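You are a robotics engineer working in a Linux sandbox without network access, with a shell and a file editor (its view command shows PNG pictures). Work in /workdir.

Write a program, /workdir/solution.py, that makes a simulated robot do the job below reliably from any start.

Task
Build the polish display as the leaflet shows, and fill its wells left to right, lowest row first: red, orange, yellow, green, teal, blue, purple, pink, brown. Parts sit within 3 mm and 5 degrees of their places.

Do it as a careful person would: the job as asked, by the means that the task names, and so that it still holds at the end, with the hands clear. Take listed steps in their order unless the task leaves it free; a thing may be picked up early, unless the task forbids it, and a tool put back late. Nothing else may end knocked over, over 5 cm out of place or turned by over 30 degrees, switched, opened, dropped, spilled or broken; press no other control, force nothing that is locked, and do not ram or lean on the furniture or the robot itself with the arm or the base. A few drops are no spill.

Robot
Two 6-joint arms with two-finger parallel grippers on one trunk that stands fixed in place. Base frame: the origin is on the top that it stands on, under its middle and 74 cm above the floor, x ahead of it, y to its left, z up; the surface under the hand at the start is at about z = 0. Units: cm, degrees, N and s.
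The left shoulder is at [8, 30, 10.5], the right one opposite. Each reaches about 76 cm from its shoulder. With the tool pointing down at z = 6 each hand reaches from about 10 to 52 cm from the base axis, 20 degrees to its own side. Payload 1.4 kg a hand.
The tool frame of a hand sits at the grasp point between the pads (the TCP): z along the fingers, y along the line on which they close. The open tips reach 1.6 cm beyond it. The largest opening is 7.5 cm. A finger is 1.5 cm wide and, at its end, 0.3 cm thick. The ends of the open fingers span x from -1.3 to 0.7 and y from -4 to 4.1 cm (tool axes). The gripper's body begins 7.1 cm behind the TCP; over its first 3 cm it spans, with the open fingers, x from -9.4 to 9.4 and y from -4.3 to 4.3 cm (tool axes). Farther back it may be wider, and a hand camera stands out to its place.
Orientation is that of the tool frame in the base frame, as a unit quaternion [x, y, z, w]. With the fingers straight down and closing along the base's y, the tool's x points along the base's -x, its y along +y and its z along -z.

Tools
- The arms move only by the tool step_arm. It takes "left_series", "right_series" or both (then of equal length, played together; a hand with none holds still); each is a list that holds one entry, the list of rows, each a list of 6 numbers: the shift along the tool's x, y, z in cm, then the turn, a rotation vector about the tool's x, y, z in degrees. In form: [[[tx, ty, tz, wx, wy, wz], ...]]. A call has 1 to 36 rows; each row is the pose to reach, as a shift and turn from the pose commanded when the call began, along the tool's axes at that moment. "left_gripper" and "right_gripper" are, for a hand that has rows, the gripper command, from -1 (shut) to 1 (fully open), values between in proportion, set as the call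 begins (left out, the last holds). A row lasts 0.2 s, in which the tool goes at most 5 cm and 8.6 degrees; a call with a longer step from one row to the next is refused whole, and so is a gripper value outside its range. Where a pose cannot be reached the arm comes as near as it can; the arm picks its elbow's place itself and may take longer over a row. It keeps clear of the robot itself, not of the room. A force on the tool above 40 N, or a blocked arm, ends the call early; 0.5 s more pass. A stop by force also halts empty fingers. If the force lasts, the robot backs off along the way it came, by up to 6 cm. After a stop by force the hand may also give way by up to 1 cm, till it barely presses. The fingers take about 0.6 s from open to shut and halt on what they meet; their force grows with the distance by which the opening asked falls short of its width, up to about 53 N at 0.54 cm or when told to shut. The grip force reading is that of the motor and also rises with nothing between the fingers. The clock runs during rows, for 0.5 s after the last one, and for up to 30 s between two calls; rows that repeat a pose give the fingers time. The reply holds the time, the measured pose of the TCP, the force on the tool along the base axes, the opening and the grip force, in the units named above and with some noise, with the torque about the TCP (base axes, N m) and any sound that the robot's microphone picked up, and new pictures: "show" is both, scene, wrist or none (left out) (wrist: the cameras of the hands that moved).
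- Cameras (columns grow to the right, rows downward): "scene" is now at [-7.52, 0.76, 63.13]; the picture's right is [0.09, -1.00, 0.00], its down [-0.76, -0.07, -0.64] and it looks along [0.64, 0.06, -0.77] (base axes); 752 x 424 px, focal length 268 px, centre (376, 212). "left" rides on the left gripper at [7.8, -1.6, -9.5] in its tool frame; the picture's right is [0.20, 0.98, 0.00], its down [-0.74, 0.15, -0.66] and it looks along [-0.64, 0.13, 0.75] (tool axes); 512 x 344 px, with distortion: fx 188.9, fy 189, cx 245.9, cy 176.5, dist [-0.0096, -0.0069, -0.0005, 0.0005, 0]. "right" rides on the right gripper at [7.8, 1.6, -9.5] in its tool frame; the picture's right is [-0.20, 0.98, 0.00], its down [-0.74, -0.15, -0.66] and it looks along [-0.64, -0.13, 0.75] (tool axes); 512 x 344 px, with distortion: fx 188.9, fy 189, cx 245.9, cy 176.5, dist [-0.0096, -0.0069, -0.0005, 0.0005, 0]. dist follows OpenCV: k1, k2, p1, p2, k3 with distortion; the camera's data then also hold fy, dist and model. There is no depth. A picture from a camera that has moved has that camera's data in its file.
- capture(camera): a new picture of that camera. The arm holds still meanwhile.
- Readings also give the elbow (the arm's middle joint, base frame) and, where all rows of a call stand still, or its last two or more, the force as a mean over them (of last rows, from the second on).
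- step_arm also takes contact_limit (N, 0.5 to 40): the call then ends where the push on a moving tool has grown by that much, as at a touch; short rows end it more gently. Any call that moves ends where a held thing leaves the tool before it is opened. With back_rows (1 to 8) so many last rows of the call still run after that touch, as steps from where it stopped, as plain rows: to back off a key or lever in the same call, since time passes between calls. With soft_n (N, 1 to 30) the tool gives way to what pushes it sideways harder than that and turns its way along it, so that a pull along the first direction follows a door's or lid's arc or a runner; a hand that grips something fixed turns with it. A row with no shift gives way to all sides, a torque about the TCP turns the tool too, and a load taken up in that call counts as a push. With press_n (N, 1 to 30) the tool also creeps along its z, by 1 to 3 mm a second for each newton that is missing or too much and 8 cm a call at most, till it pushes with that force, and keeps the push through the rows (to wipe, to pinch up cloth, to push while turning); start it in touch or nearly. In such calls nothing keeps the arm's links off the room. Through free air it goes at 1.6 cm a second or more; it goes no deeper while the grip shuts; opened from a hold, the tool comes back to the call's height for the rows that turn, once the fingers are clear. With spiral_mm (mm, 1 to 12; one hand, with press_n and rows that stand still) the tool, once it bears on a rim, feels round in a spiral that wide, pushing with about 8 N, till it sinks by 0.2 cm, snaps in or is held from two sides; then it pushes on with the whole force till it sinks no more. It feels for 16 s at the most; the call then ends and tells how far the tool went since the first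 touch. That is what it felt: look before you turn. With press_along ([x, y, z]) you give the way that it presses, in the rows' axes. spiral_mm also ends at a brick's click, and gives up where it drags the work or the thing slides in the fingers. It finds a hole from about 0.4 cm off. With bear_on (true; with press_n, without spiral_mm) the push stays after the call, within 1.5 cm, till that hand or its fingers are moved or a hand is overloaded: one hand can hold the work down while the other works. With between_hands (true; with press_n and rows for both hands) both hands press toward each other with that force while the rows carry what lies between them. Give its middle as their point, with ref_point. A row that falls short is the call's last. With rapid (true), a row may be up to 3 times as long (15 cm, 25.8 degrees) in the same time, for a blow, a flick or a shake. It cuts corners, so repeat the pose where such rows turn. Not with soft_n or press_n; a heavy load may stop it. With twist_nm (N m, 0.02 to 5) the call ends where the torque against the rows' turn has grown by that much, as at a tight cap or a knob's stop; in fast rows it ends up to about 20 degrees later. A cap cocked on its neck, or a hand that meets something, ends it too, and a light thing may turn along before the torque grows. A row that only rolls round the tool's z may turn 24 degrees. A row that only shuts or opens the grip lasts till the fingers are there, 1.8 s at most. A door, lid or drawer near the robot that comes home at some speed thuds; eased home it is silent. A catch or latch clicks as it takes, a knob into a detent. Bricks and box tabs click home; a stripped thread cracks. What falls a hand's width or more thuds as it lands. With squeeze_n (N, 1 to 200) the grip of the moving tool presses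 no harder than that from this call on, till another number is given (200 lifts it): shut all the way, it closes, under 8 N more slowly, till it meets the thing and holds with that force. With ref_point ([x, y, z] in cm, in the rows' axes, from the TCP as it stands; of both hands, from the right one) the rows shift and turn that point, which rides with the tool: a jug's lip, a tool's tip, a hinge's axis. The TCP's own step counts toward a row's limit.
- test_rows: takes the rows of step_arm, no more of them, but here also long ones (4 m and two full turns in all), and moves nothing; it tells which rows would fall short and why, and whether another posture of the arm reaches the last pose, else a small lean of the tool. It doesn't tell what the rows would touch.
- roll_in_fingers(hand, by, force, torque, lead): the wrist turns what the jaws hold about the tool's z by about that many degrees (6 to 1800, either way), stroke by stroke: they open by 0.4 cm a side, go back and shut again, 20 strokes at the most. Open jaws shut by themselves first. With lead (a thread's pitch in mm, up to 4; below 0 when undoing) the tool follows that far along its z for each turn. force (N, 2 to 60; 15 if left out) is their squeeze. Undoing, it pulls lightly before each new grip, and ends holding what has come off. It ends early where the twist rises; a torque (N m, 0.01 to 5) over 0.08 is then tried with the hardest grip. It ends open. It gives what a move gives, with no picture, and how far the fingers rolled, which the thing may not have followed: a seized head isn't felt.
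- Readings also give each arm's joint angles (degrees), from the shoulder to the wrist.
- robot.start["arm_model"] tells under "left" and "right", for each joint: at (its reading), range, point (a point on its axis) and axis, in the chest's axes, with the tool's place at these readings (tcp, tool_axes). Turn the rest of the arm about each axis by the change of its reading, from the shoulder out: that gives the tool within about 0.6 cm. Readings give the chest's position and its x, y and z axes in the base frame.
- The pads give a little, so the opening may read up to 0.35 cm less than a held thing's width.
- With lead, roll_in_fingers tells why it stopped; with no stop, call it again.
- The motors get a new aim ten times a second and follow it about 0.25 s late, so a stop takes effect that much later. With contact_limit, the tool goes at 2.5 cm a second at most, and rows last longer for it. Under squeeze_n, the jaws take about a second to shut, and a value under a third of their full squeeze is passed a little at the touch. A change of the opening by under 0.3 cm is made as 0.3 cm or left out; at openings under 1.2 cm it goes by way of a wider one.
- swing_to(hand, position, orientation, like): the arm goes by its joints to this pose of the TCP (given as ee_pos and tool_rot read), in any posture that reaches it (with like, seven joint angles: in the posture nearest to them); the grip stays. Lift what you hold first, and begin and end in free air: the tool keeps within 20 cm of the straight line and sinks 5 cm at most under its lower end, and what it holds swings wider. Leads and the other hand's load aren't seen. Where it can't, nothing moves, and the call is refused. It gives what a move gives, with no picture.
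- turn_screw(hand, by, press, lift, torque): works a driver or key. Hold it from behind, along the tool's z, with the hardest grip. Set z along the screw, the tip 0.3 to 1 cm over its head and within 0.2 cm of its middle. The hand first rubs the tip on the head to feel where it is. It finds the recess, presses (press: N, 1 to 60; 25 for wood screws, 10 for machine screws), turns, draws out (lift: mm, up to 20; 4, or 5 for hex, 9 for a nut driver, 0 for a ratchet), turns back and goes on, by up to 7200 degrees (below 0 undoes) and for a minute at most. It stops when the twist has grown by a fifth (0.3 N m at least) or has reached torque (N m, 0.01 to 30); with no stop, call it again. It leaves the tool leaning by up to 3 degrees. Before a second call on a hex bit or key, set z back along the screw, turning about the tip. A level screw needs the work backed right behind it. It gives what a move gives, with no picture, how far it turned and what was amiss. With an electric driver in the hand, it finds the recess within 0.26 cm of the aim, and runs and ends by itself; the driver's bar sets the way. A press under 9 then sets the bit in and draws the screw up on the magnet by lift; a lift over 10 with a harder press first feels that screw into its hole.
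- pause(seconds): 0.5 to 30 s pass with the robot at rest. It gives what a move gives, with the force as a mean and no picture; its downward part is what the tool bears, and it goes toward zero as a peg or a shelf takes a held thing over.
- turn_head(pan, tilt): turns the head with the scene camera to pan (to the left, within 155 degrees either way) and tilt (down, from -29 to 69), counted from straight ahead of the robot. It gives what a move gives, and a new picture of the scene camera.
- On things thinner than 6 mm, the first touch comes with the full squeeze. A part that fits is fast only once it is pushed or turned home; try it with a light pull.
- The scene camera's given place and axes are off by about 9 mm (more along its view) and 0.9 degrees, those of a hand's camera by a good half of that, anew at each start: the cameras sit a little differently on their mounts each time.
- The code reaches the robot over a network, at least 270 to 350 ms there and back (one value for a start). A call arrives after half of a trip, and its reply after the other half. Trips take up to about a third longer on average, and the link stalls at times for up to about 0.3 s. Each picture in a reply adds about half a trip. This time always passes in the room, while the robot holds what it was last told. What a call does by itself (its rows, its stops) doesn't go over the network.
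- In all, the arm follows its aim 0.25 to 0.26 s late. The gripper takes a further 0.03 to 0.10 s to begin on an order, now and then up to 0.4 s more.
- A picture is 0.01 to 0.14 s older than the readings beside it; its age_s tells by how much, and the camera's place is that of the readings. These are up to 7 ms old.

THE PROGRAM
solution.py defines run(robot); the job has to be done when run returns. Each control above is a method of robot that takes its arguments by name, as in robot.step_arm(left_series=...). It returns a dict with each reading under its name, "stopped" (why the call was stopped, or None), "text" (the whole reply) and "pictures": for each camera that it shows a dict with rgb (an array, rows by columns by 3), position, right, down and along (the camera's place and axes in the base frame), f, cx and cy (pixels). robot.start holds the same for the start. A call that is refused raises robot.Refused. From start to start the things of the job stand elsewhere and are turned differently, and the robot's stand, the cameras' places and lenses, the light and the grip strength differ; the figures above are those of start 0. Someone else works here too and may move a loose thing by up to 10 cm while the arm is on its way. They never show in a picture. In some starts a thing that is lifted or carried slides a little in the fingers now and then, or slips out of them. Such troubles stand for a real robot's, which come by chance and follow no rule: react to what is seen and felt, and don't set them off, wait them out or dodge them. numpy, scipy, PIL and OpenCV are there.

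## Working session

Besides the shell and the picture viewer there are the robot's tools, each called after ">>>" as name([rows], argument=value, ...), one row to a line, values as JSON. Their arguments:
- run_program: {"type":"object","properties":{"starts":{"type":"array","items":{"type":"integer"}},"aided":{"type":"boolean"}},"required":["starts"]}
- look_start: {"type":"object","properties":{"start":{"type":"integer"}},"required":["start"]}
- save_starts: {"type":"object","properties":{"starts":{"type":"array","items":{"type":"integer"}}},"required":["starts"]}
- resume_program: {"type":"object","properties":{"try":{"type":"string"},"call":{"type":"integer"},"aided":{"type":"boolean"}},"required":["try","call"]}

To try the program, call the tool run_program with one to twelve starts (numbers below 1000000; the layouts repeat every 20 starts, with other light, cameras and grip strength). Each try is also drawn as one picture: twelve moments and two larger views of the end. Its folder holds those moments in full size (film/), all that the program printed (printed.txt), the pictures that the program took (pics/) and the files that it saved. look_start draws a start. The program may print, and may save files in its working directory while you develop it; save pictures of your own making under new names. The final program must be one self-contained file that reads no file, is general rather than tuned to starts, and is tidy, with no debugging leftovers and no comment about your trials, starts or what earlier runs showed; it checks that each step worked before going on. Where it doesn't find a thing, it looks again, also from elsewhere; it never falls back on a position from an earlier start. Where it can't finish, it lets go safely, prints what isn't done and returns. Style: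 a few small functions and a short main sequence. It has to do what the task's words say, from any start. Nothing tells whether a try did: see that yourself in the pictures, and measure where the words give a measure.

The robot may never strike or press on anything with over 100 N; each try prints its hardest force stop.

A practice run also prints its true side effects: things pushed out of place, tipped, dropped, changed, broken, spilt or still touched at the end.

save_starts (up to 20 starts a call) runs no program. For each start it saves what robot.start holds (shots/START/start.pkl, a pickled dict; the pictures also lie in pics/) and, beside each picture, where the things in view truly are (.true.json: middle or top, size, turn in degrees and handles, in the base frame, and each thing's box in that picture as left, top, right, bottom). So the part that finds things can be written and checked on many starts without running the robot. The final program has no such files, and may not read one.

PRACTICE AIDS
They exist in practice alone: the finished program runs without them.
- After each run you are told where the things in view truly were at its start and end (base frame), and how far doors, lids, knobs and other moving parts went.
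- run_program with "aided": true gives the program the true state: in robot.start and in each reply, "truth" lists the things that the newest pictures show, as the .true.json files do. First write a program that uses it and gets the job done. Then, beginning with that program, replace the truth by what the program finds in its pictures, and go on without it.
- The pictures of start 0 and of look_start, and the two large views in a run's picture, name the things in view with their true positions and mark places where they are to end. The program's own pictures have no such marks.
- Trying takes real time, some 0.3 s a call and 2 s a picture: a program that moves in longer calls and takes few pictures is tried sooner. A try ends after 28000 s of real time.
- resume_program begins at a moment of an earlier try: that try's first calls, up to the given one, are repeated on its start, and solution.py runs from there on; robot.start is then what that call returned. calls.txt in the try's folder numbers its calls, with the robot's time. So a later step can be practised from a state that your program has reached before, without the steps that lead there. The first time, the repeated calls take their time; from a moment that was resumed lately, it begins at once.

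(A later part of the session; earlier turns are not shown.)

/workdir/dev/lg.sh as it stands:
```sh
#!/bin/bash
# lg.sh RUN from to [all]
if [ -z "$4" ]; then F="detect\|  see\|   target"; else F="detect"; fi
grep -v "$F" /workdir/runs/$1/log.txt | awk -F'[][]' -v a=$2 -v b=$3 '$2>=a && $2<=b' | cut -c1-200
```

View /workdir/runs/059_start148/film.png

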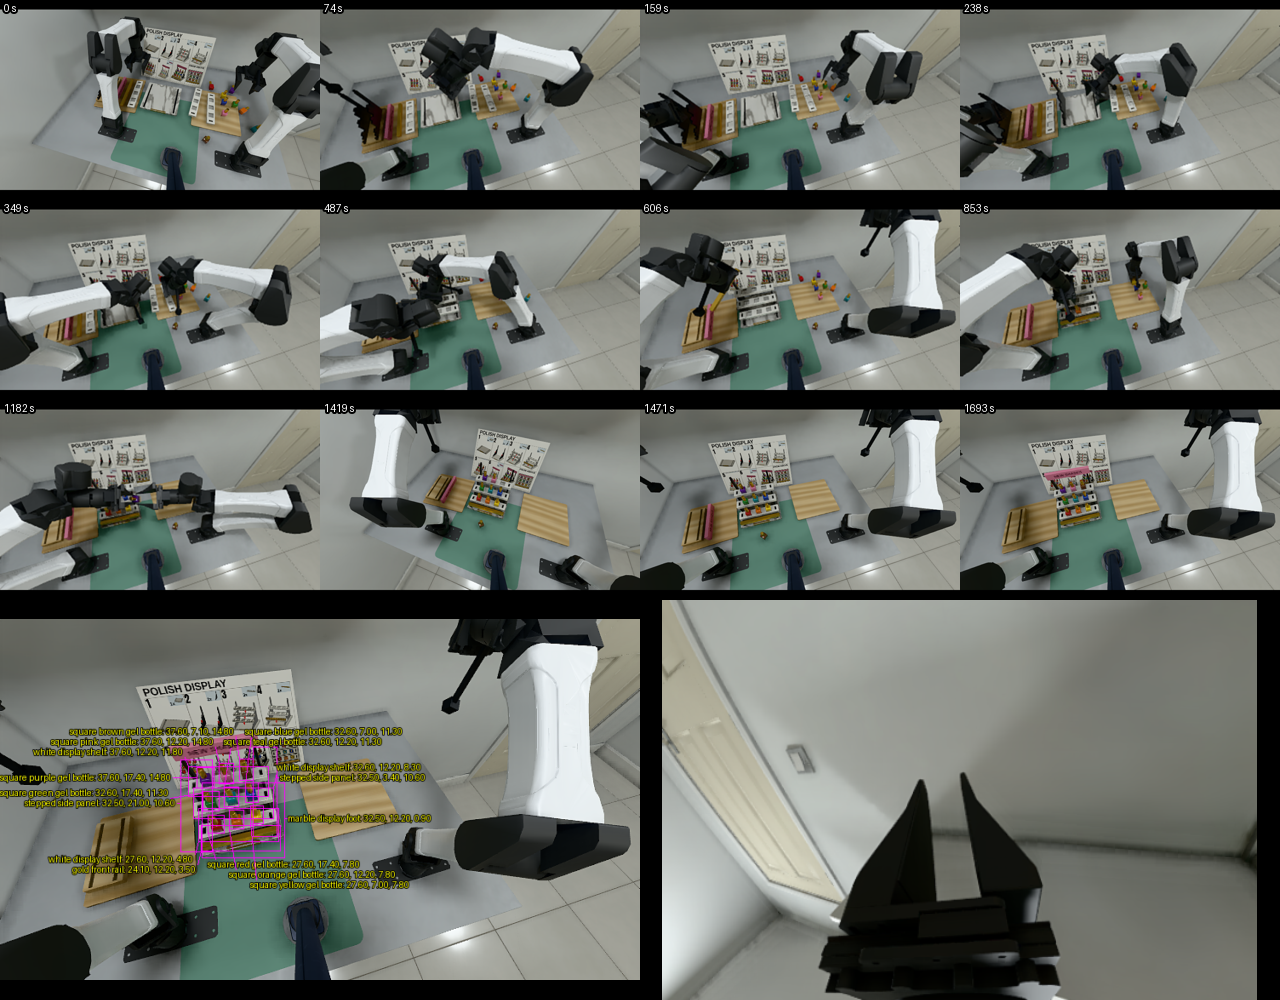

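```bash
cd /workdir; dev/lg.sh 059_start148 438 472 all | cut -c1-200 | head -70; ls runs/059_start148 | grep -E "d4[4-7]" | tr '\n' ' '; cat dev/sh.py
```

```text
[438]   see left shel 0.85 side 0.96 shel 0.68 side 0.97 pink 0.78 pink 0.79 pink 0.80 pink 0.90 pink 0.84
[438]   see right side 0.86 shel 0.96 shel 0.71 side 0.92 shel 0.67 rail 1.00 pink 0.57 pink 0.46 pink 0.54 pink 0.59 pink 0.62
[438]    target pink bottle [  0.63 144.  ] T[37.6, 12.2, 14.8] y-90 t0 d[-0.27  0.61 -0.07] t0
[438]   -> misfit [ 0.01 -0.03  0.01] [ 0.   -0.02 -0.03  0.01 -0.    0.01] T[37.6, 12.2, 14.8] y-90 t0 d[-0.27  0.61 -0.07] t0 0s
[438]   -> confirm OK 1s
[438]   -> plan_pick left 2.6/30@(-0.0,0.3,3.0) 1s
[438] close_in left brown bottle 2.6/30@(-0.0,0.3,3.0)
[441]   see left brow 0.43 brow 0.54 brow 0.51 brow 0.50 brow 0.47
[441]    target brown bottle [ 0.4 89. ] T[12.7, -15.0, 3.2] y57 t0 d[-0.03  0.3   0.32] t0
[443]   see left brow 0.47 brow 0.53 brow 0.49 brow 0.56 brow 0.58
[443]    target brown bottle [ 0.44 89.  ] T[12.7, -15.0, 3.2] y57 t0 d[-0.08  0.4   0.33] t0
[445]   see left brow 0.35 brow 0.40 brow 0.35 brow 0.45 brow 0.46
[445]    target brown bottle [ 0.32 88.  ] T[12.7, -15.0, 3.2] y57 t0 d[-0.08  0.4   0.33] t0
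[448]   !! close_in the fingers missed the brown bottle
[448] Trying again: the fingers missed the brown bottle.
[448]   -> plan_pick left c1.4/45@(0.1,0.1,5.1) 1s
[448] close_in left brown bottle c1.4/45@(0.1,0.1,5.1)
[450]   see left brow 0.54 brow 0.57 brow 0.59 brow 0.59 brow 0.55
[450]    target brown bottle [ 0.49 89.  ] T[12.5, -15.1, 3.2] y56 t0 d[0.17 0.44 0.3 ] t1
[452]   see left brow 0.52 brow 0.56 brow 0.55 brow 0.56 brow 0.55
[452]    target brown bottle [  0.49 106.  ] T[12.5, -15.1, 3.2] y56 t0 d[0.11 0.48 0.29] t1
[454]   see left brow 0.48 brow 0.47 brow 0.43 brow 0.43 brow 0.41
[454]    target brown bottle [  0.44 107.  ] T[12.5, -15.1, 3.2] y56 t0 d[0.1  0.49 0.27] t1
[455]   -> close_in w 1.36 err [-0.15  0.01 -0.   -0.36  0.18 -0.04] T[12.4, -15.1, 3.2] y56 t1 d[0.2  0.49 0.27] t1 6s
[456] insert left brown bottle
[462]   see left shel 0.85 side 0.86 brow 0.48 brow 0.51 brow 0.49 brow 0.46 brow 0.42 brow 0.39 brow 0.41 brow 0.46 brow 0.47
[462]   see right rail 0.83 shel 0.79 side 0.87 shel 0.85 shel 0.88 side 0.92 foot 0.64 brow 0.30 brow 0.37 brow 0.38 brow 0.38 brow 0.33 brow 0.30 brow 0.35 brow 0.34 brow 0.24
[462]    target brown bottle [  0.39 138.  ] T[37.7, 6.6, 18.9] y125 t10 d[-0.3   0.79 -0.05] t8
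[464]   see left shel 0.74 side 1.00 brow 0.41 brow 0.45 brow 0.46 brow 0.52 brow 0.47 brow 0.44 brow 0.42 brow 0.45 brow 0.42
[464]   see right rail 0.79 shel 0.81 side 0.89 shel 0.87 shel 0.86 side 0.97 foot 0.59 brow 0.18 brow 0.33 brow 0.27 brow 0.41 brow 0.38 brow 0.25 brow 0.30 brow 0.22 brow 0.26
[464]    target brown bottle [  0.31 135.  ] T[37.8, 6.9, 17.3] y125 t11 d[-0.42  0.75 -0.01] t9
[466]   see left shel 0.79 side 1.00 brow 0.41 brow 0.49 brow 0.49 brow 0.51 brow 0.51 brow 0.45 brow 0.43 brow 0.31 brow 0.35
[466]   see right rail 0.81 side 0.90 shel 0.79 shel 0.87 shel 0.85 side 0.93 foot 0.58 brow 0.35 brow 0.43 brow 0.47 brow 0.48 brow 0.37 brow 0.36 brow 0.33 brow 0.39 brow 0.33
[466]    target brown bottle [  0.37 134.  ] T[37.7, 6.9, 17.2] y125 t11 d[-0.36  0.72 -0.  ] t9
[468]   see left shel 0.77 brow 0.41 brow 0.50 brow 0.46 brow 0.45 brow 0.50 brow 0.42 brow 0.37 brow 0.40 brow 0.31
[468]   see right rail 0.79 side 0.89 shel 0.79 shel 0.87 shel 0.85 side 0.92 foot 0.58 brow 0.43 brow 0.47 brow 0.41 brow 0.41 brow 0.42 brow 0.31 brow 0.24 brow 0.38 brow 0.39
[468]    target brown bottle [  0.4 134. ] T[37.7, 6.7, 17.3] y125 t11 d[-0.36  0.77  0.  ] t9
[470]   see left shel 0.79 side 1.00 brow 0.45 brow 0.48 brow 0.47 brow 0.51 brow 0.49 brow 0.43 brow 0.45 brow 0.36 brow 0.24
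[470]   see right rail 0.83 side 0.90 shel 0.76 shel 0.86 shel 0.85 side 0.93 foot 0.55 brow 0.38 brow 0.31 brow 0.32 brow 0.37 brow 0.39 brow 0.30 brow 0.28 brow 0.29 brow 0.32
[470]    target brown bottle [  0.4 133. ] T[37.7, 6.7, 17.3] y125 t11 d[-0.38  0.78 -0.01] t9
[471]   !! insert the brown bottle is not in the fingers as expected
[471] Trying again: the brown bottle is not in the fingers as expected.
[471] put_down left
d441_left.jpg d443_left.jpg d445_left.jpg d450_left.jpg d452_left.jpg d454_left.jpg d462_left.jpg d462_right.jpg d464_left.jpg d464_right.jpg d466_left.jpg d466_right.jpg d468_left.jpg d468_right.jpg d470_left.jpg d470_right.jpg d476_left.jpg import sys,cv2,numpy as np,glob
# sh.py rundir cols scale prefix[:x0,y0,x1,y1] ...
run,cols,scale=glob.glob('/workdir/runs/'+sys.argv[1]+'*')[0],int(sys.argv[2]),float(sys.argv[3]); ims=[]
for a in sys.argv[4:]:
    pat,*crop=a.split(':')
    for f in sorted(glob.glob(run+'/'+pat+'*')):
        im=cv2.imread(f)
        if crop: x0,y0,x1,y1=map(int,crop[0].split(',')); im=im[y0:y1,x0:x1]
        ims.append(cv2.resize(im,None,fx=scale,fy=scale,interpolation=cv2.INTER_AREA if scale<1 else cv2.INTER_CUBIC))
h=max(i.shape[0] for i in ims); w=max(i.shape[1] for i in ims)
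ims=[cv2.copyMakeBorder(i,0,h-i.shape[0],0,w-i.shape[1],0) for i in ims]
while len(ims)%cols: ims.append(ims[0]*0)
cv2.imwrite('/workdir/pics/a.png',np.vstack([np.hstack(ims[i:i+cols]) for i in range(0,len(ims),cols)]))
```

```bash
cd /workdir; cat dev/src/30_vision.py
```

```text
# ---------------------------------------------------------------- pictures

COLOURS = 'red', 'orange', 'yellow', 'green', 'teal', 'blue', 'purple', 'pink', 'brown'
# The hues, saturations and values between which a colour fades in and, where four are given, out again.
STRONG, LIT = (.3, .65), (15, 50)
TONES = {'red': ((-14, -4, 13, 23), (.5, .85), (45, 85)), 'orange': ((13, 23, 28, 35), (.5, .85), (75, 125)),
         'yellow': ((44, 48.5, 55, 70), (.45, .8), (70, 130)), 'green': ((50, 100, 130, 150), STRONG, LIT),
         'teal': ((155, 175, 192, 210), STRONG, LIT), 'blue': ((200, 218, 236, 262), STRONG, LIT),
         'purple': ((245, 268, 290, 330), STRONG, LIT), 'pink': ((-45, -30, -16, 22), (.1, .33), (70, 165)),
         'brown': ((11, 21, 29, 38), STRONG, (15, 40, 80, 115)), 'gold': ((37, 43, 48, 54), (.4, .8), (30, 80)),
         'rose': ((-40, -26, -6, 24), (.15, .4), LIT)}


def ramp(value, middle, width):
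    return np.clip((value - middle) / width + .5, 0, 1)


def sample(image, pixels):
    """The image's values at an array of pixels; outside it, those at its border."""
    flat = pixels.reshape(-1, 2).astype(np.float32)
    rows = np.resize(flat, (len(flat) // 1024 + 1, 1024, 2))
    values = cv2.remap(image, rows, None, cv2.INTER_LINEAR, borderMode=cv2.BORDER_REPLICATE).reshape(-1, *image.shape[2:])
    return values[:len(flat)].reshape(pixels.shape[:-1] + image.shape[2:])


class Picture:
    def __init__(self, data, camera, robot):
        self.camera, self.solids = camera, robot @ camera.pose()
        self.focal, self.centre = np.array([data['f'], data.get('fy', data['f'])]), np.array([data['cx'], data['cy']])
        self.distortion = np.array(data.get('dist', np.zeros(5)), float)
        rgb = data['rgb'].astype(np.float32)
        self.size = np.array(rgb.shape[1::-1])
        plain = rgb[(rgb.min(2) > .72 * rgb.max(2)) & (rgb.min(2) > 60)]
        cast = np.median(plain / plain.mean(1, keepdims=True), 0) if len(plain) > 500 else 1
        self.rgb = (rgb / cast * 200 / np.percentile(rgb.mean(2), 97)).astype(np.float32)
        self.glare = .93 * 255 * 200 / np.percentile(rgb.mean(2), 97)
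        self.hsv = cv2.cvtColor(self.rgb, cv2.COLOR_RGB2HSV)

    def robot(self):
        """The solids of the arms as they stood for this picture."""
        return self.solids @ inv(self.camera.pose())

    def project(self, points):
        """The pixels of points in the camera's frame."""
        x, y = np.moveaxis(points[..., :2] / np.maximum(points[..., 2:], .5), -1, 0)
        k1, k2, p1, p2, k3 = self.distortion
        r = np.minimum(x * x + y * y, 3.5)
        scale = 1 + r * (k1 + r * (k2 + r * k3))
        bent = x * scale + 2 * p1 * x * y + p2 * (r + 2 * x * x), y * scale + p1 * (r + 2 * y * y) + 2 * p2 * x * y
        return np.stack(bent, -1) * self.focal + self.centre

    def rays(self, pixels):
        flat = cv2.undistortPoints(((pixels - self.centre) / self.focal).reshape(-1, 1, 2), np.eye(3), self.distortion)
        return np.c_[flat[:, 0], np.ones(len(flat))]

    def contains(self, points, border=3):
        pixels = self.project(points)
        return (pixels > border).all(-1) & (pixels < self.size - 1 - border).all(-1) & (points[..., 2] > 2)

    @lru_cache(100)
    def tone(self, name):
        """How much each pixel has of a tone, from 0 to about 1."""
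        if name == 'white':
            return self.rgb.min(2) / 160
        if name == 'black':
            return 1 - self.rgb[..., 1] / 130
        hue, saturation, value = np.moveaxis(self.hsv, 2, 0)
        first = TONES[name][0][0]
        amount = np.prod([np.interp(channel, knots, (0, 1, 1, 0)[:len(knots)])
                          for channel, knots in zip(((hue - first) % 360 + first, saturation, value), TONES[name])], axis=0)
        # Glossy faces mirror their surroundings and lose their hue, but most stay more vivid than those.
        vivid = ramp(saturation, .65, .6) * ramp(value, 45, 40) * (name not in ('pink', 'rose'))
        amount = amount + .4 * (1 - amount) * vivid
        if name == 'gold':
            amount = np.maximum(amount, ramp(self.rgb[..., 1], self.glare, 30))
        return amount.astype(np.float32)

    @lru_cache(30)
    def slopes(self, name, blur):
        """The gradient of a tone, or with no name of the colours, scaled so that a step of 1 gives about 1."""
        image = cv2.GaussianBlur(self.tone(name) if name else self.rgb / 200, (0, 0), blur)
        return [cv2.Sobel(image, -1, *d) * np.float32(np.hypot(blur, .8) * .31) for d in ((1, 0), (0, 1))]

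    def slope(self, name, blur, pixels, normals):
        du, dv = (sample(image, pixels) for image in self.slopes(name, blur))
        return du * normals[..., 0] + dv * normals[..., 1] if name else du * normals[..., :1] + dv * normals[..., 1:]


def bottle_colour(pictures, T):
    """The colour that pictures show in a bottle at a pose."""
    cores = [picture.project(apply(inv(picture.camera.pose()) @ T, BOTTLE_CORE)) for picture in pictures]
    return max(COLOURS, key=lambda colour: sum(sample(picture.tone(colour), core).sum() for picture, core in zip(pictures, cores)))


def hidden(eye, points, solids):
    """Which points lie in or behind convex solids, given by their planes."""
    at_eye = solids[..., :3] @ eye + solids[..., 3]
    rate = (solids[..., :3] @ (points - eye).T).astype(np.float32)
    with np.errstate(divide='ignore', invalid='ignore'):
        crossing = -at_eye[..., None].astype(np.float32) / rate
    enter = np.where(rate < 0, crossing, 0).max(1)
    leave = np.where(rate >= 0, crossing, 1).min(1)
    return ((np.maximum(enter, 0) < np.minimum(leave, 1))).any(0)


def grown(solids, margin):
    return solids - (0, 0, 0, margin)


def seen_edges(shape, eye):
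    """The edge points of a shape that show from the eye: place, direction, way toward more of the tone, tone index,
    and how surely they show. A glossy face seen at a grazing angle may or may not keep its tone, so both its edges count."""
    e = shape.edges
    place, along, face1, face2, radius, is_rim = e[:, :3], e[:, 3:6], e[:, 6:9], e[:, 9:12], e[:, 12:13], e[:, 14] > 0
    view = unit(eye - place)
    facing = np.array([(face * view).sum(1) for face in (face1, face2)])
    (least, most), mirrors, unclear = np.sort(facing, 0), .12 * (e[:, 15] > 0), .4 * (e[:, 15] > 0)
    out = unit(np.cross(along, view))
    out *= np.sign((out * (face1 + face2)).sum(1))[:, None]
    out[is_rim] = face2[is_rim]
    place = place + radius * out
    shows = np.where(is_rim, facing[0] > .15, (least < 0) & (most > mirrors) | (least < unclear) & (most > unclear))
    shows &= np.abs((along * view).sum(1)) < .97
    shows[shows] = ~hidden(eye, place[shows] + .03 * out[shows], grown(shape.planes, -.05 - min(radius.max(), .2)))
    return np.c_[place, along, -out, e[:, 13], np.where(is_rim | (least < mirrors) & (most > unclear), 1, .3)][shows]


class EdgeFit:
    """Fits the pose of a shape before a camera to one picture, from a guess and its covariance."""
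    SWELL = .04  # by so much blur and gloss make a thing look larger or smaller than it is

    def __init__(self, picture, edges, tones, guess, covariance):
        self.picture, self.tones, self.guess, self.covariance = picture, tones, guess, covariance
        pixels = picture.project(apply(guess, edges[:, :3]))
        self.edges = edges[np.unique(np.c_[pixels // 2.5, edges[:, 6:9].round()], axis=0, return_index=True)[1]]

    def lay(self, step):
        """The edges' pixels, their normals and the pixels' derivatives by a further step."""
        T, project, places = self.guess @ to_pose(step), self.picture.project, self.edges[:, :3]
        points = apply(T, places)
        pixels = project(points)
        by_shift = np.stack([(project(points + .01 * d) - pixels) * 100 for d in T[:3, :3].T], -1)
        along, inward = (np.einsum('nij,nj->ni', by_shift, self.edges[:, k:k + 3]) for k in (3, 6))
        normals = unit(along[:, ::-1] * (1, -1))
        normals *= np.sign((normals * inward).sum(1))[:, None]
        return pixels, normals, np.concatenate([by_shift, np.cross(places[:, None], by_shift)], -1)

    def tone_slope(self, blur, pixels, normals):
        slope = np.zeros(pixels.shape[:-1], np.float32)
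        for index, tone in enumerate(self.tones):
            these = self.edges[:, 9] == index
            if these.any():
                slope[these] = self.picture.slope(tone, blur, pixels[these], normals[these, None])
        return slope

    def offsets(self, pixels, normals, reach):
        """How far along each normal the picture's edge lies, and how clear it is (0 to 1)."""
        d = np.arange(-reach - 1, reach + 1.1, .5)
        line = pixels[:, None] + d[:, None] * normals[:, None]
        slope = self.tone_slope(.7, line, normals)
        strength = slope if self.tones[0] in ('white', 'black') else norm(self.picture.slope(None, .7, line, normals[:, None]), axis=-1)
        before, peak, after = strength[:, :-4], strength[:, 2:-2], strength[:, 4:]
        is_peak = (peak >= strength[:, 1:-3]) & (peak > strength[:, 3:-1])
        clear = np.minimum(slope[:, 2:-2], peak * 2) * is_peak
        pick = np.arange(len(pixels)), (clear * np.exp(-.5 * (d[2:-2] / reach) ** 2)).argmax(1)
        fine = .5 * (before - after)[pick] / np.minimum((before - 2 * peak + after)[pick], -1e-6)
        return d[2:-2][pick[1]] + np.clip(fine, -.5, .5), ramp(clear[pick], .11, .14)

    def settle(self, step):
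        """From a first step: the share of the edges found, and the fit's information matrix and vector."""
        prior, trust = inv(self.covariance + np.eye(6) * 1e-12), self.edges[:, 10] ** 2
        swell = np.hypot(.25, self.SWELL * self.picture.focal[0] / norm(apply(self.guess, self.edges[:, :3].mean(0))))
        for reach in (3.5, 2.5, 2, 1.5):
            pixels, normals, derivative = self.lay(step)
            offset, clear = self.offsets(pixels, normals, reach)
            rows = np.einsum('ni,nij->nj', normals, derivative)
            target, common = offset + rows @ step, 0
            for _ in range(3):
                weight = clear * trust / (1 + ((target - rows @ step - common) / (.4 * reach)) ** 2) ** 2 / .6 ** 2
                total, pull = weight.sum() + 8 / swell ** 2, weight @ rows
                information = rows.T @ (rows * weight[:, None]) - np.outer(pull, pull) / total
                vector = rows.T @ (weight * target) - pull * (weight @ target) / total
                step = np.linalg.solve(information + prior, vector)
                common = weight @ (target - rows @ step) / total
        found = (clear > .2) & (np.abs(target - rows @ step - common) < 1)
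        share = found.sum() / np.maximum(found, self.edges[:, 10]).sum() - .3 * step @ prior @ step / len(found)
        # Neighbouring points err alike, so many of them tell little more than a few dozen.
        worth = 1 / (1 + len(found) / 40)
        return share, information * worth, vector * worth

    def best(self):
        return max((self.settle(step) for step in likely_steps([self], self.covariance)), key=lambda fit: fit[0])


def likely_steps(fits, covariance):
    """The few steps of a frame that best suit all its fits, found by drawing from its covariance and closing in."""
    root = np.linalg.cholesky(covariance + np.eye(6) * 1e-12)
    layouts = [(fit, pixels, normals, derivative @ root) for fit in fits for pixels, normals, derivative in [fit.lay(np.zeros(6))]]
    doubt = max(np.sqrt((moves ** 2).sum((1, 2)).mean()) for *_, moves in layouts)
    if doubt < 1.2:
        return [np.zeros(6)]
    draws = RANDOM.normal(size=(int(min(2500, 150 * doubt)), 6)) * 1.2
    for blur in (3, 2, 1.2)[int(doubt < 5):]:
        clear = sum(np.tanh(5 * fit.tone_slope(blur, pixels[:, None] + np.swapaxes(moves @ draws.T, 1, 2), normals)).sum(0)
                    for fit, pixels, normals, moves in layouts)
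        best = draws[np.argsort(.3 * (draws ** 2).sum(1) - clear)[:25]]
        draws = np.vstack([best, best[RANDOM.integers(25, size=500)] + RANDOM.normal(size=(500, 6)) * min(.5, .8 * blur / doubt)])
    return [root @ draw for draw in best[[0, 2, 8]]]
```

```bash
cd /workdir; python3 dev/sh.py 059_start148 2 1.3 d441_left d452_left d464_left d464_right d470_left d470_right; cat dev/src/40_world.py
```

```text
# ---------------------------------------------------------------- the estimate of where everything is

NOWHERE = shift(z=-500)


class Filter:
    """One Kalman filter over the errors of all frames."""

    def __init__(self):
        self.covariance, self.blocks = np.zeros((0, 0)), []

    def add(self, owner, deviations):
        n, m = len(self.covariance), len(deviations)
        self.covariance = np.pad(self.covariance, (0, m))
        self.covariance[n:, n:] = np.diag(deviations ** 2)
        self.blocks.append((owner, slice(n, n + m)))
        return slice(n, n + m)

    def truncate(self, count):
        """Forgets all but the first blocks."""
        del self.blocks[count:]
        size = self.blocks[-1][1].stop
        self.covariance = self.covariance[:size, :size]

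    def save(self):
        return self.covariance.copy(), [dict(vars(owner)) for owner, _ in self.blocks]

    def restore(self, saved):
        self.covariance = saved[0].copy()
        for (owner, _), state in zip(self.blocks, saved[1]):
            vars(owner).update(state)

    def fade(self, block, keep, deviations):
        """Keeps a share of what is known about a block and adds new doubt."""
        keep = np.ones(len(deviations)) * keep
        self.covariance[block] *= keep[:, None]
        self.covariance[:, block] *= keep
        self.covariance[block, block] += np.diag(deviations ** 2)

    def relation(self, frame, base):
        """The pose of a frame in a base, its derivative by the errors, and its covariance."""
        T = frame.pose()
        derivative = adjoint(inv(T)) @ (frame.twists() - base.twists())
        return inv(base.pose()) @ T, derivative, derivative @ self.covariance @ derivative.T

    def correct(self, derivative, information, vector):
        cross = self.covariance @ derivative.T
        gain = cross @ inv(np.eye(6) + information @ derivative @ cross)
        self.covariance -= gain @ information @ cross.T
        self.covariance = (self.covariance + self.covariance.T) / 2
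        for owner, block in self.blocks:
            owner.nudge((gain @ vector)[block])

    def tie(self, frame, base, wanted, covariance):
        """Takes it as measured that a frame has the wanted pose in a base."""
        T, derivative, _ = self.relation(frame, base)
        information = inv(covariance)
        self.correct(derivative, information, information @ to_step(inv(T) @ wanted))


class Known:
    """A frame whose pose in the robot's base frame is not in doubt."""

    def __init__(self, filter):
        self.filter, self.place = filter, np.eye(4)

    def pose(self):
        return self.place

    def twists(self):
        return np.zeros((6, len(self.filter.covariance)))


class Frame:
    """An uncertain pose that rides on a parent."""

    def __init__(self, parent, local, deviations):
        self.filter, self.parent, self.local = parent.filter, parent, local
        self.block = self.filter.add(self, deviations)

    def pose(self):
        return self.parent.pose() @ self.local

    def twists(self):
        twists = self.parent.twists()
        twists[:, self.block] += adjoint(self.pose())
        return twists

    def nudge(self, step):
        self.local = self.local @ to_pose(step)

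    def doubt(self, deviations, axes=None):
        """The covariance of deviations along the axes of another pose."""
        lever = np.eye(6) if axes is None else adjoint(inv(self.pose()) @ axes)
        return lever @ np.diag(deviations ** 2) @ lever.T

    def loosen(self, deviations, axes=None):
        self.filter.covariance[self.block, self.block] += self.doubt(deviations, axes)

    def reset(self, parent, local, deviations):
        self.parent, self.local = parent, local
        self.filter.fade(self.block, 0, deviations)

    def attach(self, parent):
        """Lets the frame ride on another parent from where it is."""
        self.local, derivative, _ = self.filter.relation(self, parent)
        self.parent, covariance = parent, self.filter.covariance
        covariance[self.block] = derivative @ covariance
        covariance[:, self.block] = covariance @ derivative.T


class Thing(Frame):
    """A part. It lies on the ground, rides on the arm that holds it, or sits on its seat on the foot.
    One that is lost stays an obstacle at the place where it was last seen."""

    def __init__(self, ground, name, kind, tones):
        super().__init__(ground, NOWHERE, spread(0, 0))
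        self.name, self.kind, self.shape, self.tones = name, kind, kind.shape, tones
        self.found, self.seat, self.misses, self.tumbled, self.hint = False, None, 0, False, None

    def solids(self):
        return self.shape.planes @ inv(self.pose())

    def middle(self):
        return apply(self.pose(), self.shape.middle)

    def lowest(self):
        return apply(self.pose(), self.shape.balls[:, :3])[:, 2].min()


class Hand:
    """The true pose of a tool: its reading, with each joint off by an offset, a sag under weight and some play."""
    OFFSET = np.array([.7, .7, .9, 2., 2.2, 2.5])
    SAG = np.array([0, .03, .15, .2, .55, 1.])
    PLAY = np.array([.09, .05, .07, .1, .12, .18])
    MASSES = ((1, (0, 0, 13), 1.2), (2, (13, 0, 0), 1.), (3, (2, 0, -4), .4), (4, (0, 0, 0), .4), (6, (-3, 0, -9), .8))

    def __init__(self, ground, side):
        self.filter, self.side = ground.filter, side
        self.stand = Frame(ground, shift(6, side * SHOULDER_Y), spread(.15, .2))
        self.errors = np.r_[np.zeros(6), self.SAG, np.zeros(6)]
        self.block = self.filter.add(self, np.r_[self.OFFSET, self.SAG * .6, self.PLAY])
        self.joints = None

    def take(self, reading):
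        """Takes a new reading of the tool's pose; the play is drawn anew in the joints that have moved."""
        joints = solve_joints(reading, self.side)
        if self.joints is not None:
            self.shake(np.exp(-np.abs(joints - self.joints) / 2.5))
        self.reading, self.joints, self.mix = reading, joints, self.mixing(joints)

    def shake(self, keep, size=1):
        """Keeps a share of the play in each joint and draws the rest anew, in a multiple of its usual size."""
        keep = np.r_[np.ones(12), keep]
        self.errors = self.errors * keep
        self.filter.fade(self.block, keep, np.r_[np.zeros(12), self.PLAY * size] * np.sqrt(1 - keep ** 2))

    def mixing(self, joints):
        """The matrix that turns the errors into degrees at each joint."""
        frames, torques = chain(joints, self.side), np.zeros(6)
        for link, point, mass in self.MASSES:
            place = apply(frames[link], point)
            for j in range(min(link + 1, 6)):
                (x, y, _), axis = place - frames[j][:3, 3], frames[j][:3, :3] @ AXES[j]
                torques[j] += .098 * mass * (x * axis[1] - y * axis[0])
        return np.hstack([np.eye(6), np.diag(torques), np.eye(6)])

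    def misplacement(self):
        return self.stand.pose() @ shift(-6, -self.side * SHOULDER_Y)

    def true_joints(self):
        return self.joints + self.mix @ self.errors

    def frames(self, joints=None):
        """The frames of the links and the tool, as they are or at other true joint angles."""
        return self.misplacement() @ np.array(chain(self.true_joints() if joints is None else joints, self.side))

    def pose(self):
        return self.frames()[6]

    def twists(self):
        frames = self.frames()[:6]
        axes = np.einsum('nij,nj->ni', frames[:, :3, :3], AXES)
        twists = self.stand.twists()
        twists[:, self.block] = np.c_[np.cross(frames[:, :3, 3], axes), axes].T @ self.mix * DEG
        return twists

    def nudge(self, step):
        self.errors = self.errors + step

    def solve(self, tools):
        """The true joint angles of true poses of the tool."""
        return solve_joints(inv(self.misplacement()) @ tools, self.side)

    def joint_room(self, joints):
        """Degrees left to the nearest joint limit, or to where the wrist comes over the shoulder and the arm would flip."""
        joints = joints - self.errors[:6]
        upper, fore, hand = np.moveaxis(np.cumsum(joints[..., 1:4], -1), -1, 0) * DEG
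        out = UPPER_ARM * np.sin(upper) + FOREARM * np.cos(fore) - WRIST * np.sin(hand)
        return np.minimum(np.minimum(joints - JOINT_LOW, JOINT_HIGH - joints).min(-1), 3 * (out - 4))

    def readings_at(self, joints):
        """The poses that the motors read at a series of true joint angles."""
        return chain(np.array([q - self.mixing(q) @ self.errors for q in joints]), self.side)[6]
```

View /workdir/pics/a.png

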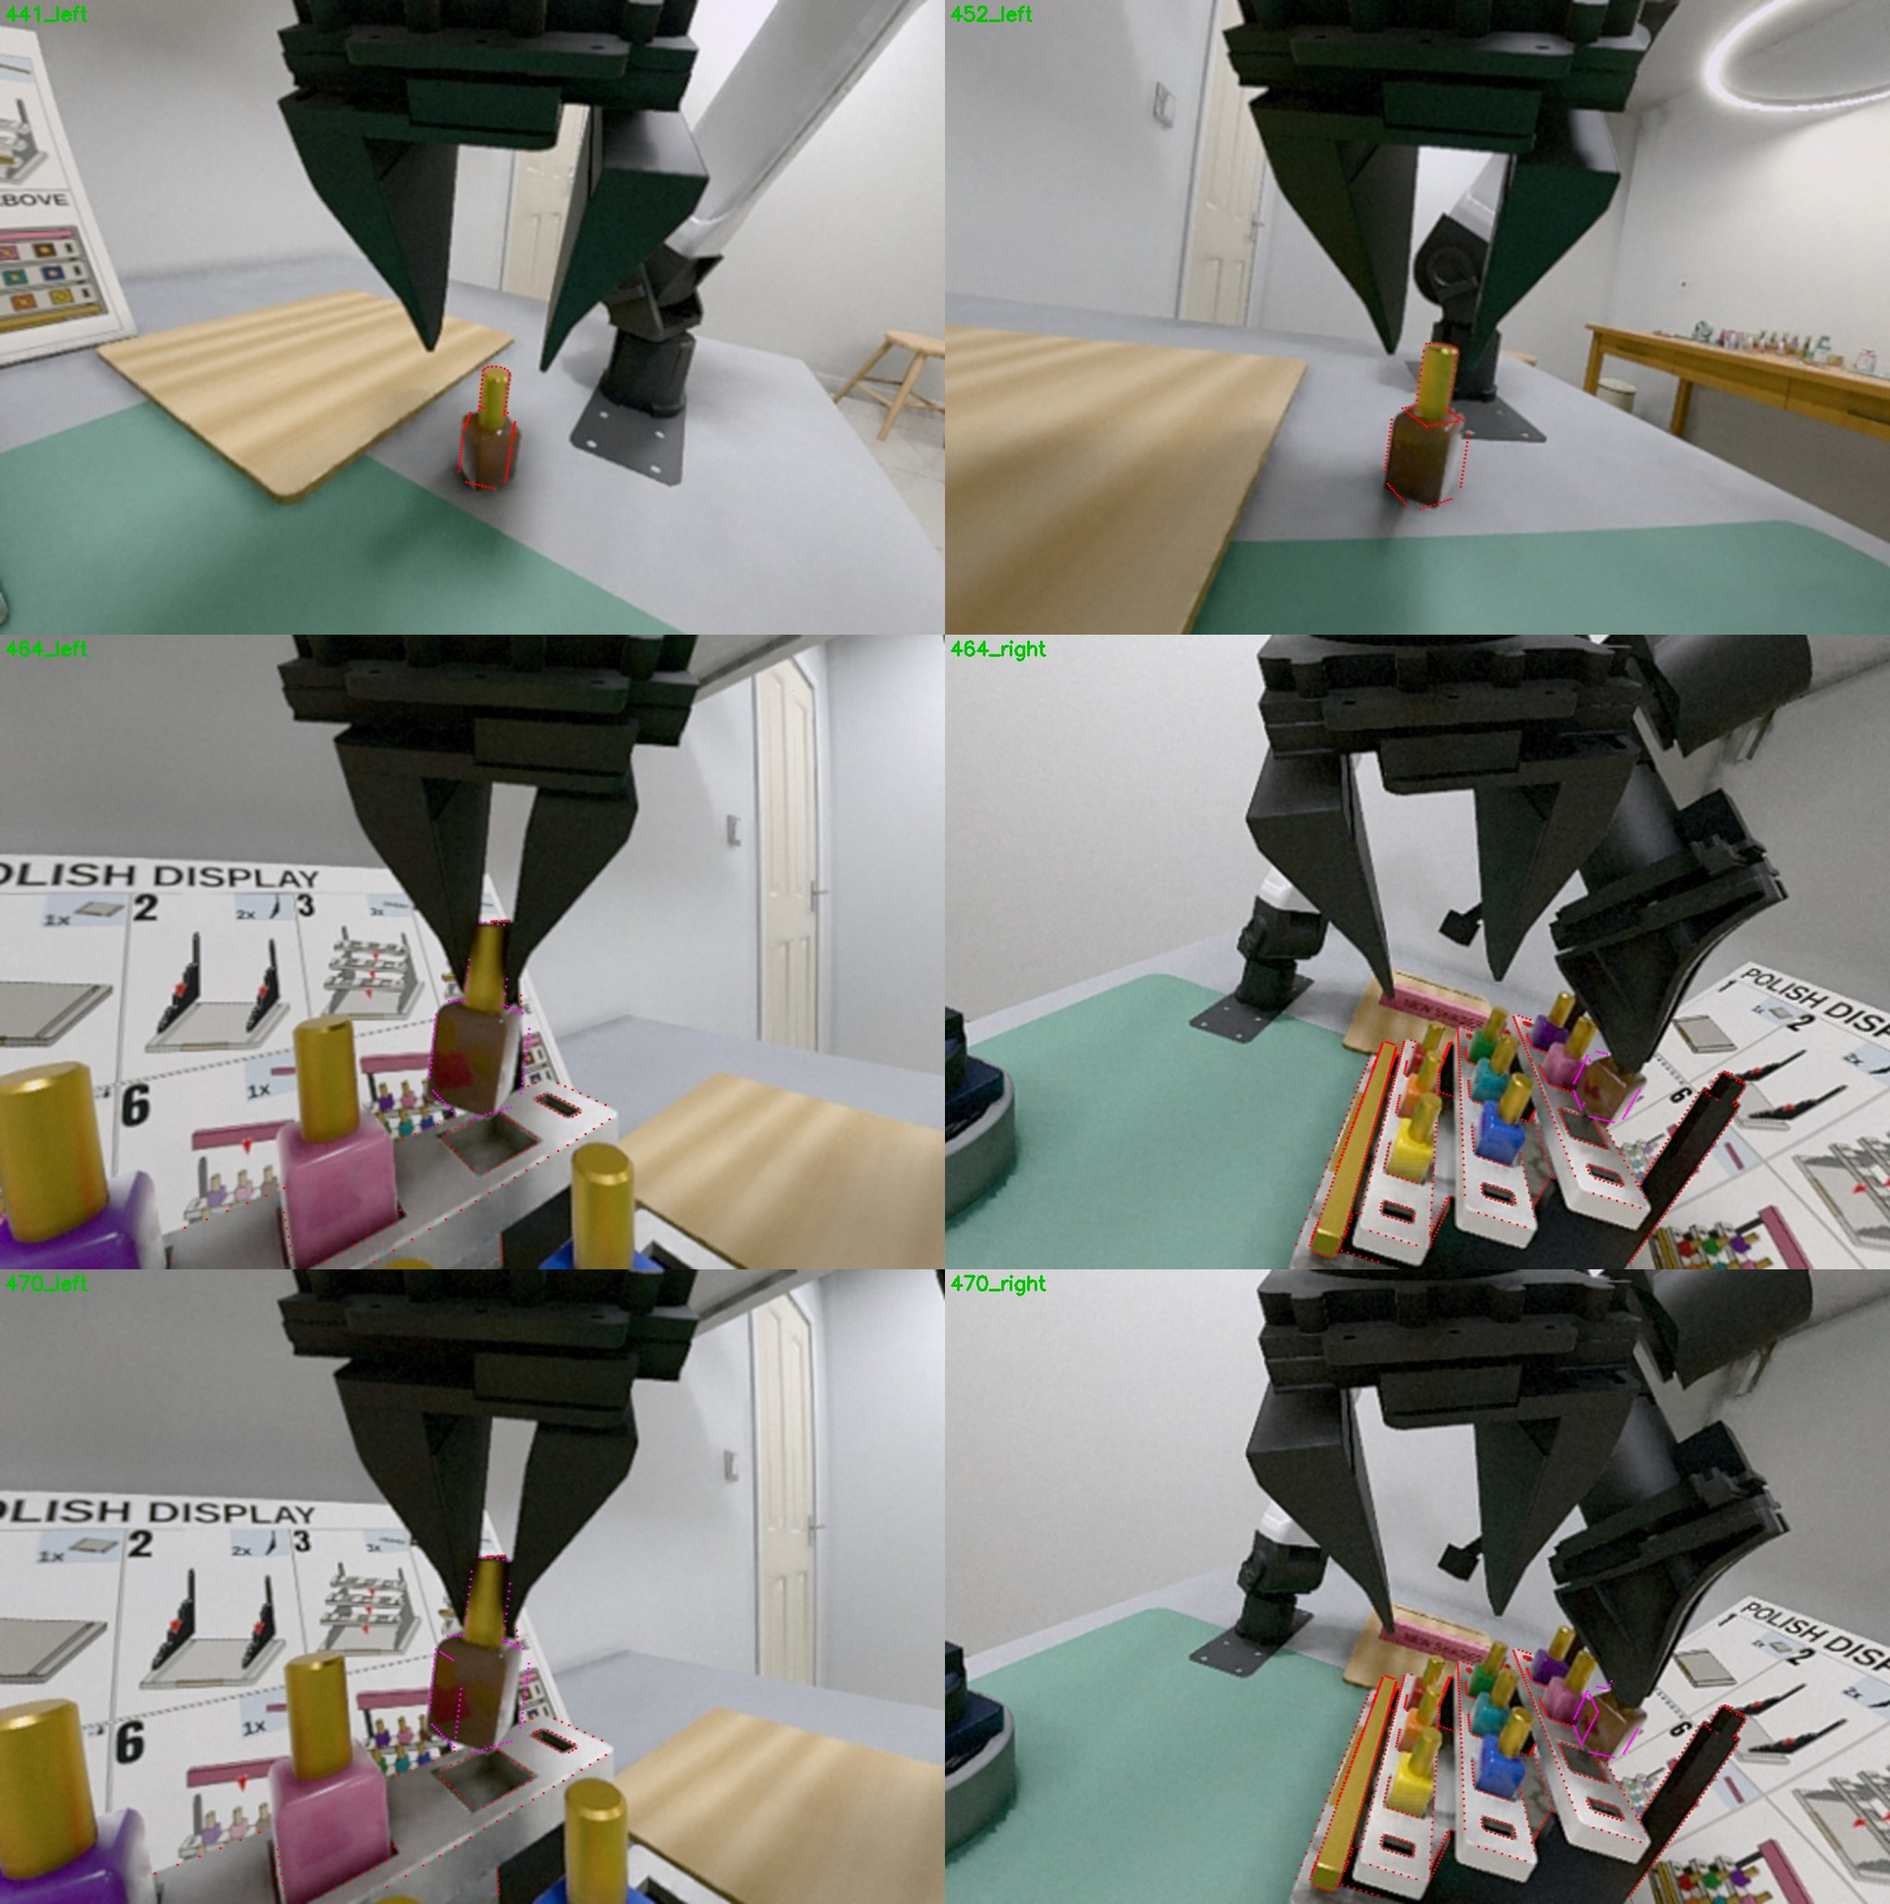

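```bash
cd /workdir; cat dev/src/50_robot.py
```

```text
# ---------------------------------------------------------------- the robot and what it sees

UNCHARTED = {PANELS: box((24, 60), (-70, 80), (0, 21)), BOTTLES: box((17, 60), (-70, 80), (0, 6))}  # where unfound ones may stand
SEEN = .45  # the share of a thing's edges that must be found
# The sudden moves that a thing may make, each with a swing about y: in the fingers, and on the table for the foot and a loose thing.
SLIDES = [(spread((.3, .15, .3), (1, 3, 1)), 0)] + [(spread((.9, .03, .9), (.5, 10, .5)), swing) for swing in (0, 28, -28)]
PUSHES = {False: [(spread((.7, .7, .02), (0, 0, 2.5)), 0)], True: [(spread(.5, (2, 2, 4)), 0), (spread((1.8, 1.8, .1), (0, 0, 10)), 0)]}


def moved_edges(edges, T):
    return np.c_[apply(T, edges[:, :3]), edges[:, 3:6] @ T[:3, :3].T, edges[:, 6:9] @ T[:3, :3].T, edges[:, 9:]]


class Trouble(Exception):
    """A step that didn't work."""


class Arm(Hand):
    def __init__(self, world, name, side):
        super().__init__(world.ground, side)
        self.world, self.name, self.held, self.grip = world, name, None, None
        self.mount = Frame(self, CAMERA_MOUNT[side], spread(.38, .4))
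        self.camera = Frame(self.mount, np.eye(4), spread(0, 0))
        self.read(world.robot.start)
        self.command, self.free_moves, self.pressing, self.aligned = self.reading, 1, False, False

    def read(self, reply):
        self.take(pose(Rotation.from_quat(reply[self.name + '_tool_rot']).as_matrix(), reply[self.name + '_ee_pos']))
        self.opening = reply[self.name + '_width']
        if self.held and self.opening < self.grip['width'] - .55:
            thing = self.release()
            self.world.lose(thing)
            thing.hint[2] = 2
            thing.reset(self.world.ground, NOWHERE, spread(0, 0))

    def bodies(self, frames, opening):
        return hand_bodies(frames[6], opening, self.side) + [(body, frames[k]) for k, body in LINK_BODIES.items()]

    def solids(self, joints=None, opening=None):
        return np.vstack([body.planes @ inv(T) for body, T in self.bodies(self.frames(joints), opening or self.opening)])

    def blinds(self, joints, margin):
        """The solids of the arm that can get in its own camera's way."""
        return grown(np.delete(self.solids(joints), CAMERA_SOLIDS, 0), margin)

    def hold(self, thing, grip):
        """Notes that the pads have shut on a thing."""
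        thing.attach(self)
        self.held, self.grip = thing, grip.copy()
        self.align(spread((.05, .4, .05), (4, .7, 4) if grip['flat'] else 2.5))

    def align(self, deviations):
        """Notes that the held thing may have moved by so much, but lies midway between the pads and lined up with them."""
        self.held.loosen(deviations, self.pose())
        self.filter.tie(self, self.held, self.grip['pose'], np.diag(spread((9, .05, 9), (.5, 90, .5) if self.grip['flat'] else 90) ** 2))

    def release(self):
        thing, self.held = self.held, None
        if thing.parent is self:
            thing.attach(self.world.ground)
        return thing

    def step(self, readings, pressing, options):
        """One call of step_arm through poses as the motors read them; tells whether it got through."""
        rows, held = [(to_step(inv(self.command) @ T) / spread(1, 1)).tolist() for T in readings], self.held
        reply = self.world.take(self.world.robot.step_arm(**{self.name + '_series': [rows]}, **options))
        through = not reply['stopped'] and apart(readings[-1], self.reading)[0] < 1.5
        if pressing or self.pressing:
            # An arm that presses on something bends by more than its motors tell.
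            self.shake(np.zeros(6), 4 if pressing else 1)
        moved, self.command, self.pressing = readings[-1] is not self.command, readings[-1], pressing
        if not through:
            self.command, self.free_moves = self.reading, 0
        elif moved and not pressing:
            # The tool comes to rest a little off its command, and differently each time.
            self.free_moves += 1
            miss = to_step(inv(self.command) @ self.reading)
            self.command = self.command @ to_pose(miss * max(.2, 1 / self.free_moves, 1 - .2 / max(norm(miss[:3]), .2)))
        if held and not self.held:
            raise Trouble(f'the {held.name} slipped out of the fingers')
        return through

    def play(self, joints, pressing=False, **options):
        """Takes the arm through true joint angles; tells whether it got through."""
        keys = [self.command, *self.readings_at(joints)]
        readings = [T for pair in zip(keys, keys[1:]) for T in between(*pair, 4.5, 8)]
        return all(self.step(readings[first:first + 36], pressing, options) for first in range(0, len(readings), 36))

    def follow(self, tools, **options):
        """Takes the tool through true poses."""
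        return self.play(self.solve(np.array(tools)), **options)

    def move(self, tool, **options):
        """Takes the tool straight to a true pose."""
        return self.follow(between(self.pose(), tool), **options)

    def gripper(self, opening):
        return {self.name + '_gripper': float(np.clip(2 * opening / FULL_OPENING - 1, -1, 1))}

    def set_opening(self, opening):
        self.step([self.command] * 2, self.pressing, self.gripper(opening))


class World:
    def __init__(self, robot):
        self.robot, self.filter, self.things, self.surveying, self.stale = robot, Filter(), [], False, True
        self.ground, self.neck = Known(self.filter), Known(self.filter)
        self.furniture = [planes(corners(POLE))]
        self.head = Frame(self.neck, np.eye(4), spread((.5, .5, .8), .6))
        self.left, self.right = self.arms = Arm(self, 'left', 1), Arm(self, 'right', -1)
        self.take(robot.start)

    def add(self, name, kind, *tones):
        self.things.append(Thing(self.ground, name, kind, tones))
        return self.things[-1]

    def found(self):
        return [thing for thing in self.things if thing.found]

    def lose(self, thing):
        thing.found, thing.tumbled, thing.hint, self.stale = False, not self.surveying, thing.middle(), True

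    def take(self, reply):
        """Takes in the readings and pictures of a reply."""
        self.pictures = {}
        for arm in self.arms:
            if arm.name + '_ee_pos' in reply:
                arm.read(reply)
        for arm in self.arms:
            if arm.name in reply['pictures']:
                arm.camera.reset(arm.mount, np.eye(4), spread(.02, .07))
                solids = np.vstack([arm.blinds(None, .1), grown(self.other(arm).solids(), .4)])
                self.pictures[arm] = arm.lens = Picture(reply['pictures'][arm.name], arm.camera, solids)
        if 'scene' in reply['pictures']:
            data = reply['pictures']['scene']
            self.neck.place = pose(Rotation.from_matrix(np.c_[data['right'], data['down'], data['along']]).as_matrix(), data['position'])
            self.pictures[self.head] = Picture(data, self.head, grown(np.vstack([arm.solids() for arm in self.arms]), 1))
        return reply

    def other(self, arm):
        return self.right if arm is self.left else self.left

    def solids(self, without=(), floor=TRAY_TOP):
        """The table, the furniture and the things that no hand holds."""
        skip = (*without, *(arm.held for arm in self.arms))
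        table = planes(corners(box(400, 400, (-30, floor))))
        walls = [planes(corners(wall) + self.foot.middle()) for wall in WALLS if self.foot.found]
        unfound = {thing.kind for thing in self.things if not thing.found and self.surveying and self.foot.found}
        zones = [planes(corners(zone)) for kind, zone in UNCHARTED.items() if kind in unfound]
        return np.vstack([[table] + walls + zones + self.furniture] + [thing.solids() for thing in self.things if thing not in skip])

    def fit(self, picture, frame, edges, tones, least=SEEN):
        """Finds edges that ride on a frame in the picture and corrects the estimate; gives the share found."""
        if len(edges) < 15:
            return 0
        guess, derivative, covariance = self.filter.relation(frame, picture.camera)
        share, information, vector = EdgeFit(picture, edges, tones, guess, covariance).best()
        if share > least:
            # However many edges there are, shading leaves a bias of some tenths of a pixel, and more where many are missing.
            middle = edges[:, :3].mean(0)
            bias = norm(apply(guess, middle)) * (.2 + 2.5 * max(0, .8 - share)) / picture.focal[0]
            lever = adjoint(shift(*middle))
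            floor = lever @ np.diag(spread(bias, bias / norm(edges[:, :3].std(0)) / DEG) ** 2) @ lever.T
            soften = inv(np.eye(6) + information @ floor)
            self.filter.correct(derivative, soften @ information, soften @ vector)
        return share

    def edges_in_view(self, picture, thing):
        T, camera = thing.pose(), picture.camera.pose()
        edges = seen_edges(thing.shape, apply(inv(T), camera[:3, 3]))
        edges = edges[picture.contains(apply(inv(camera) @ T, edges[:, :3]))]
        others = [grown(other.solids(), .1 if other.parent is self.ground else -.05) for other in self.found() if other is not thing]
        return edges[~hidden(camera[:3, 3], apply(T, edges[:, :3]), np.vstack(others + [picture.robot()]))] if len(edges) else edges

    def views(self, things):
        """Each thing's edges in each of the newest pictures, those that show most clearly first."""
        views = [(picture, thing, self.edges_in_view(picture, thing)) for picture in self.pictures.values() for thing in things]
        return sorted((view for view in views if len(view[2]) >= 15), key=lambda view: -len(view[2]) * (.2 if view[1] is self.foot else 1))

    def match(self, things):
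        """Fits things to the newest pictures; gives the share of their edges that were found, and how many should show."""
        views = self.views(things)
        count = sum(len(edges) for _, _, edges in views)
        return sum(self.fit(picture, thing, edges, thing.tones) * len(edges) for picture, thing, edges in views) / (count + 8), count

    def clashes(self, thing):
        """Whether a thing is taken to be where another of its kind is: a found one, or a missing bottle by its colour."""
        points, pictures = apply(thing.pose(), thing.shape.balls[:, :3]), [view[0] for view in self.views([thing])]
        shown = thing.kind is BOTTLES and pictures and bottle_colour(pictures, thing.pose())
        return any((distances(points, other.solids()).min(0) < .3).mean() > .2 if other.found else other.tones[0] == shown
                   for other in self.things if other.kind is thing.kind and other is not thing)

    def track(self, thing, riders=(), good=.7):
        """Like match(), for a thing that may have been pushed aside, with what rides on it, or have slid in the fingers."""
        before = self.filter.save()
        (share, count), best = self.match([thing, *riders]), self.filter.save()
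        needed, shown = max(share + .1, .4 + .6 * share, .5), .8 * count
        axes, jumps = (thing.parent.pose(), SLIDES) if thing.parent in self.arms else (shift(*thing.middle()), PUSHES[thing.kind.loose])
        for jump, swing in jumps:
            if share >= (SEEN if swing else good) or count < 30:
                break
            self.filter.restore(before)
            thing.local = turn(Y, swing) @ thing.local
            swung = self.filter.save()
            fits = [EdgeFit(picture, moved_edges(edges, inv(thing.pose()) @ part.pose()), part.tones, inv(picture.camera.pose()) @ thing.pose(), None)
                    for picture, part, edges in self.views([thing, *riders])]
            for step in likely_steps(fits, thing.doubt(jump, axes))[:2] if fits else ():
                self.filter.restore(swung)
                thing.loosen(np.minimum(jump, spread(.3, 3)), axes)
                thing.nudge(step)
                moved = self.match([thing, *riders])
                if moved[0] * min(1, moved[1] / shown) > needed and not self.clashes(thing):
                    (share, count), best, needed = moved, self.filter.save(), moved[0]
        self.filter.restore(best)
        return share, count

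    def observe(self, target=None, good=.7):
        """Fits the display, a target and its neighbours to the newest pictures, or with no target all things."""
        if self.foot.found:
            self.track(self.foot, [part for part in self.display()[1:] if part is not target], .55)
        for thing in self.found():
            is_near = not target or target.parent is self.ground and norm(thing.middle() - target.middle()) < 15
            if is_near and thing.kind.loose and thing.seat is None and thing is not target:
                share, count = self.track(thing, good=.5)
                if share < .2 and count > 60 and thing.parent is self.ground:
                    self.lose(thing)
        return target and self.track(target, good=good)

    def look(self, arms, target=None, good=.7):
        """Takes pictures with the hands' cameras, once the arms have come to rest, and observes."""
        self.take(self.robot.step_arm(**{arm.name + '_series': [[[0.] * 6] * 2] for arm in arms}, show='wrist'))
        return self.observe(target, good)

    def display(self):
        """The foot and the parts on it, but for the bottles."""
        return [self.foot] + [thing for thing in self.things if thing.seat is not None and thing.kind is not BOTTLES]

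    def calibrate(self, arm):
        """Finds how the hand's camera sits, from the open fingers in its newest picture."""
        return self.fit(self.pictures[arm], arm, finger_edges(arm.opening), ('black',), .8)
```

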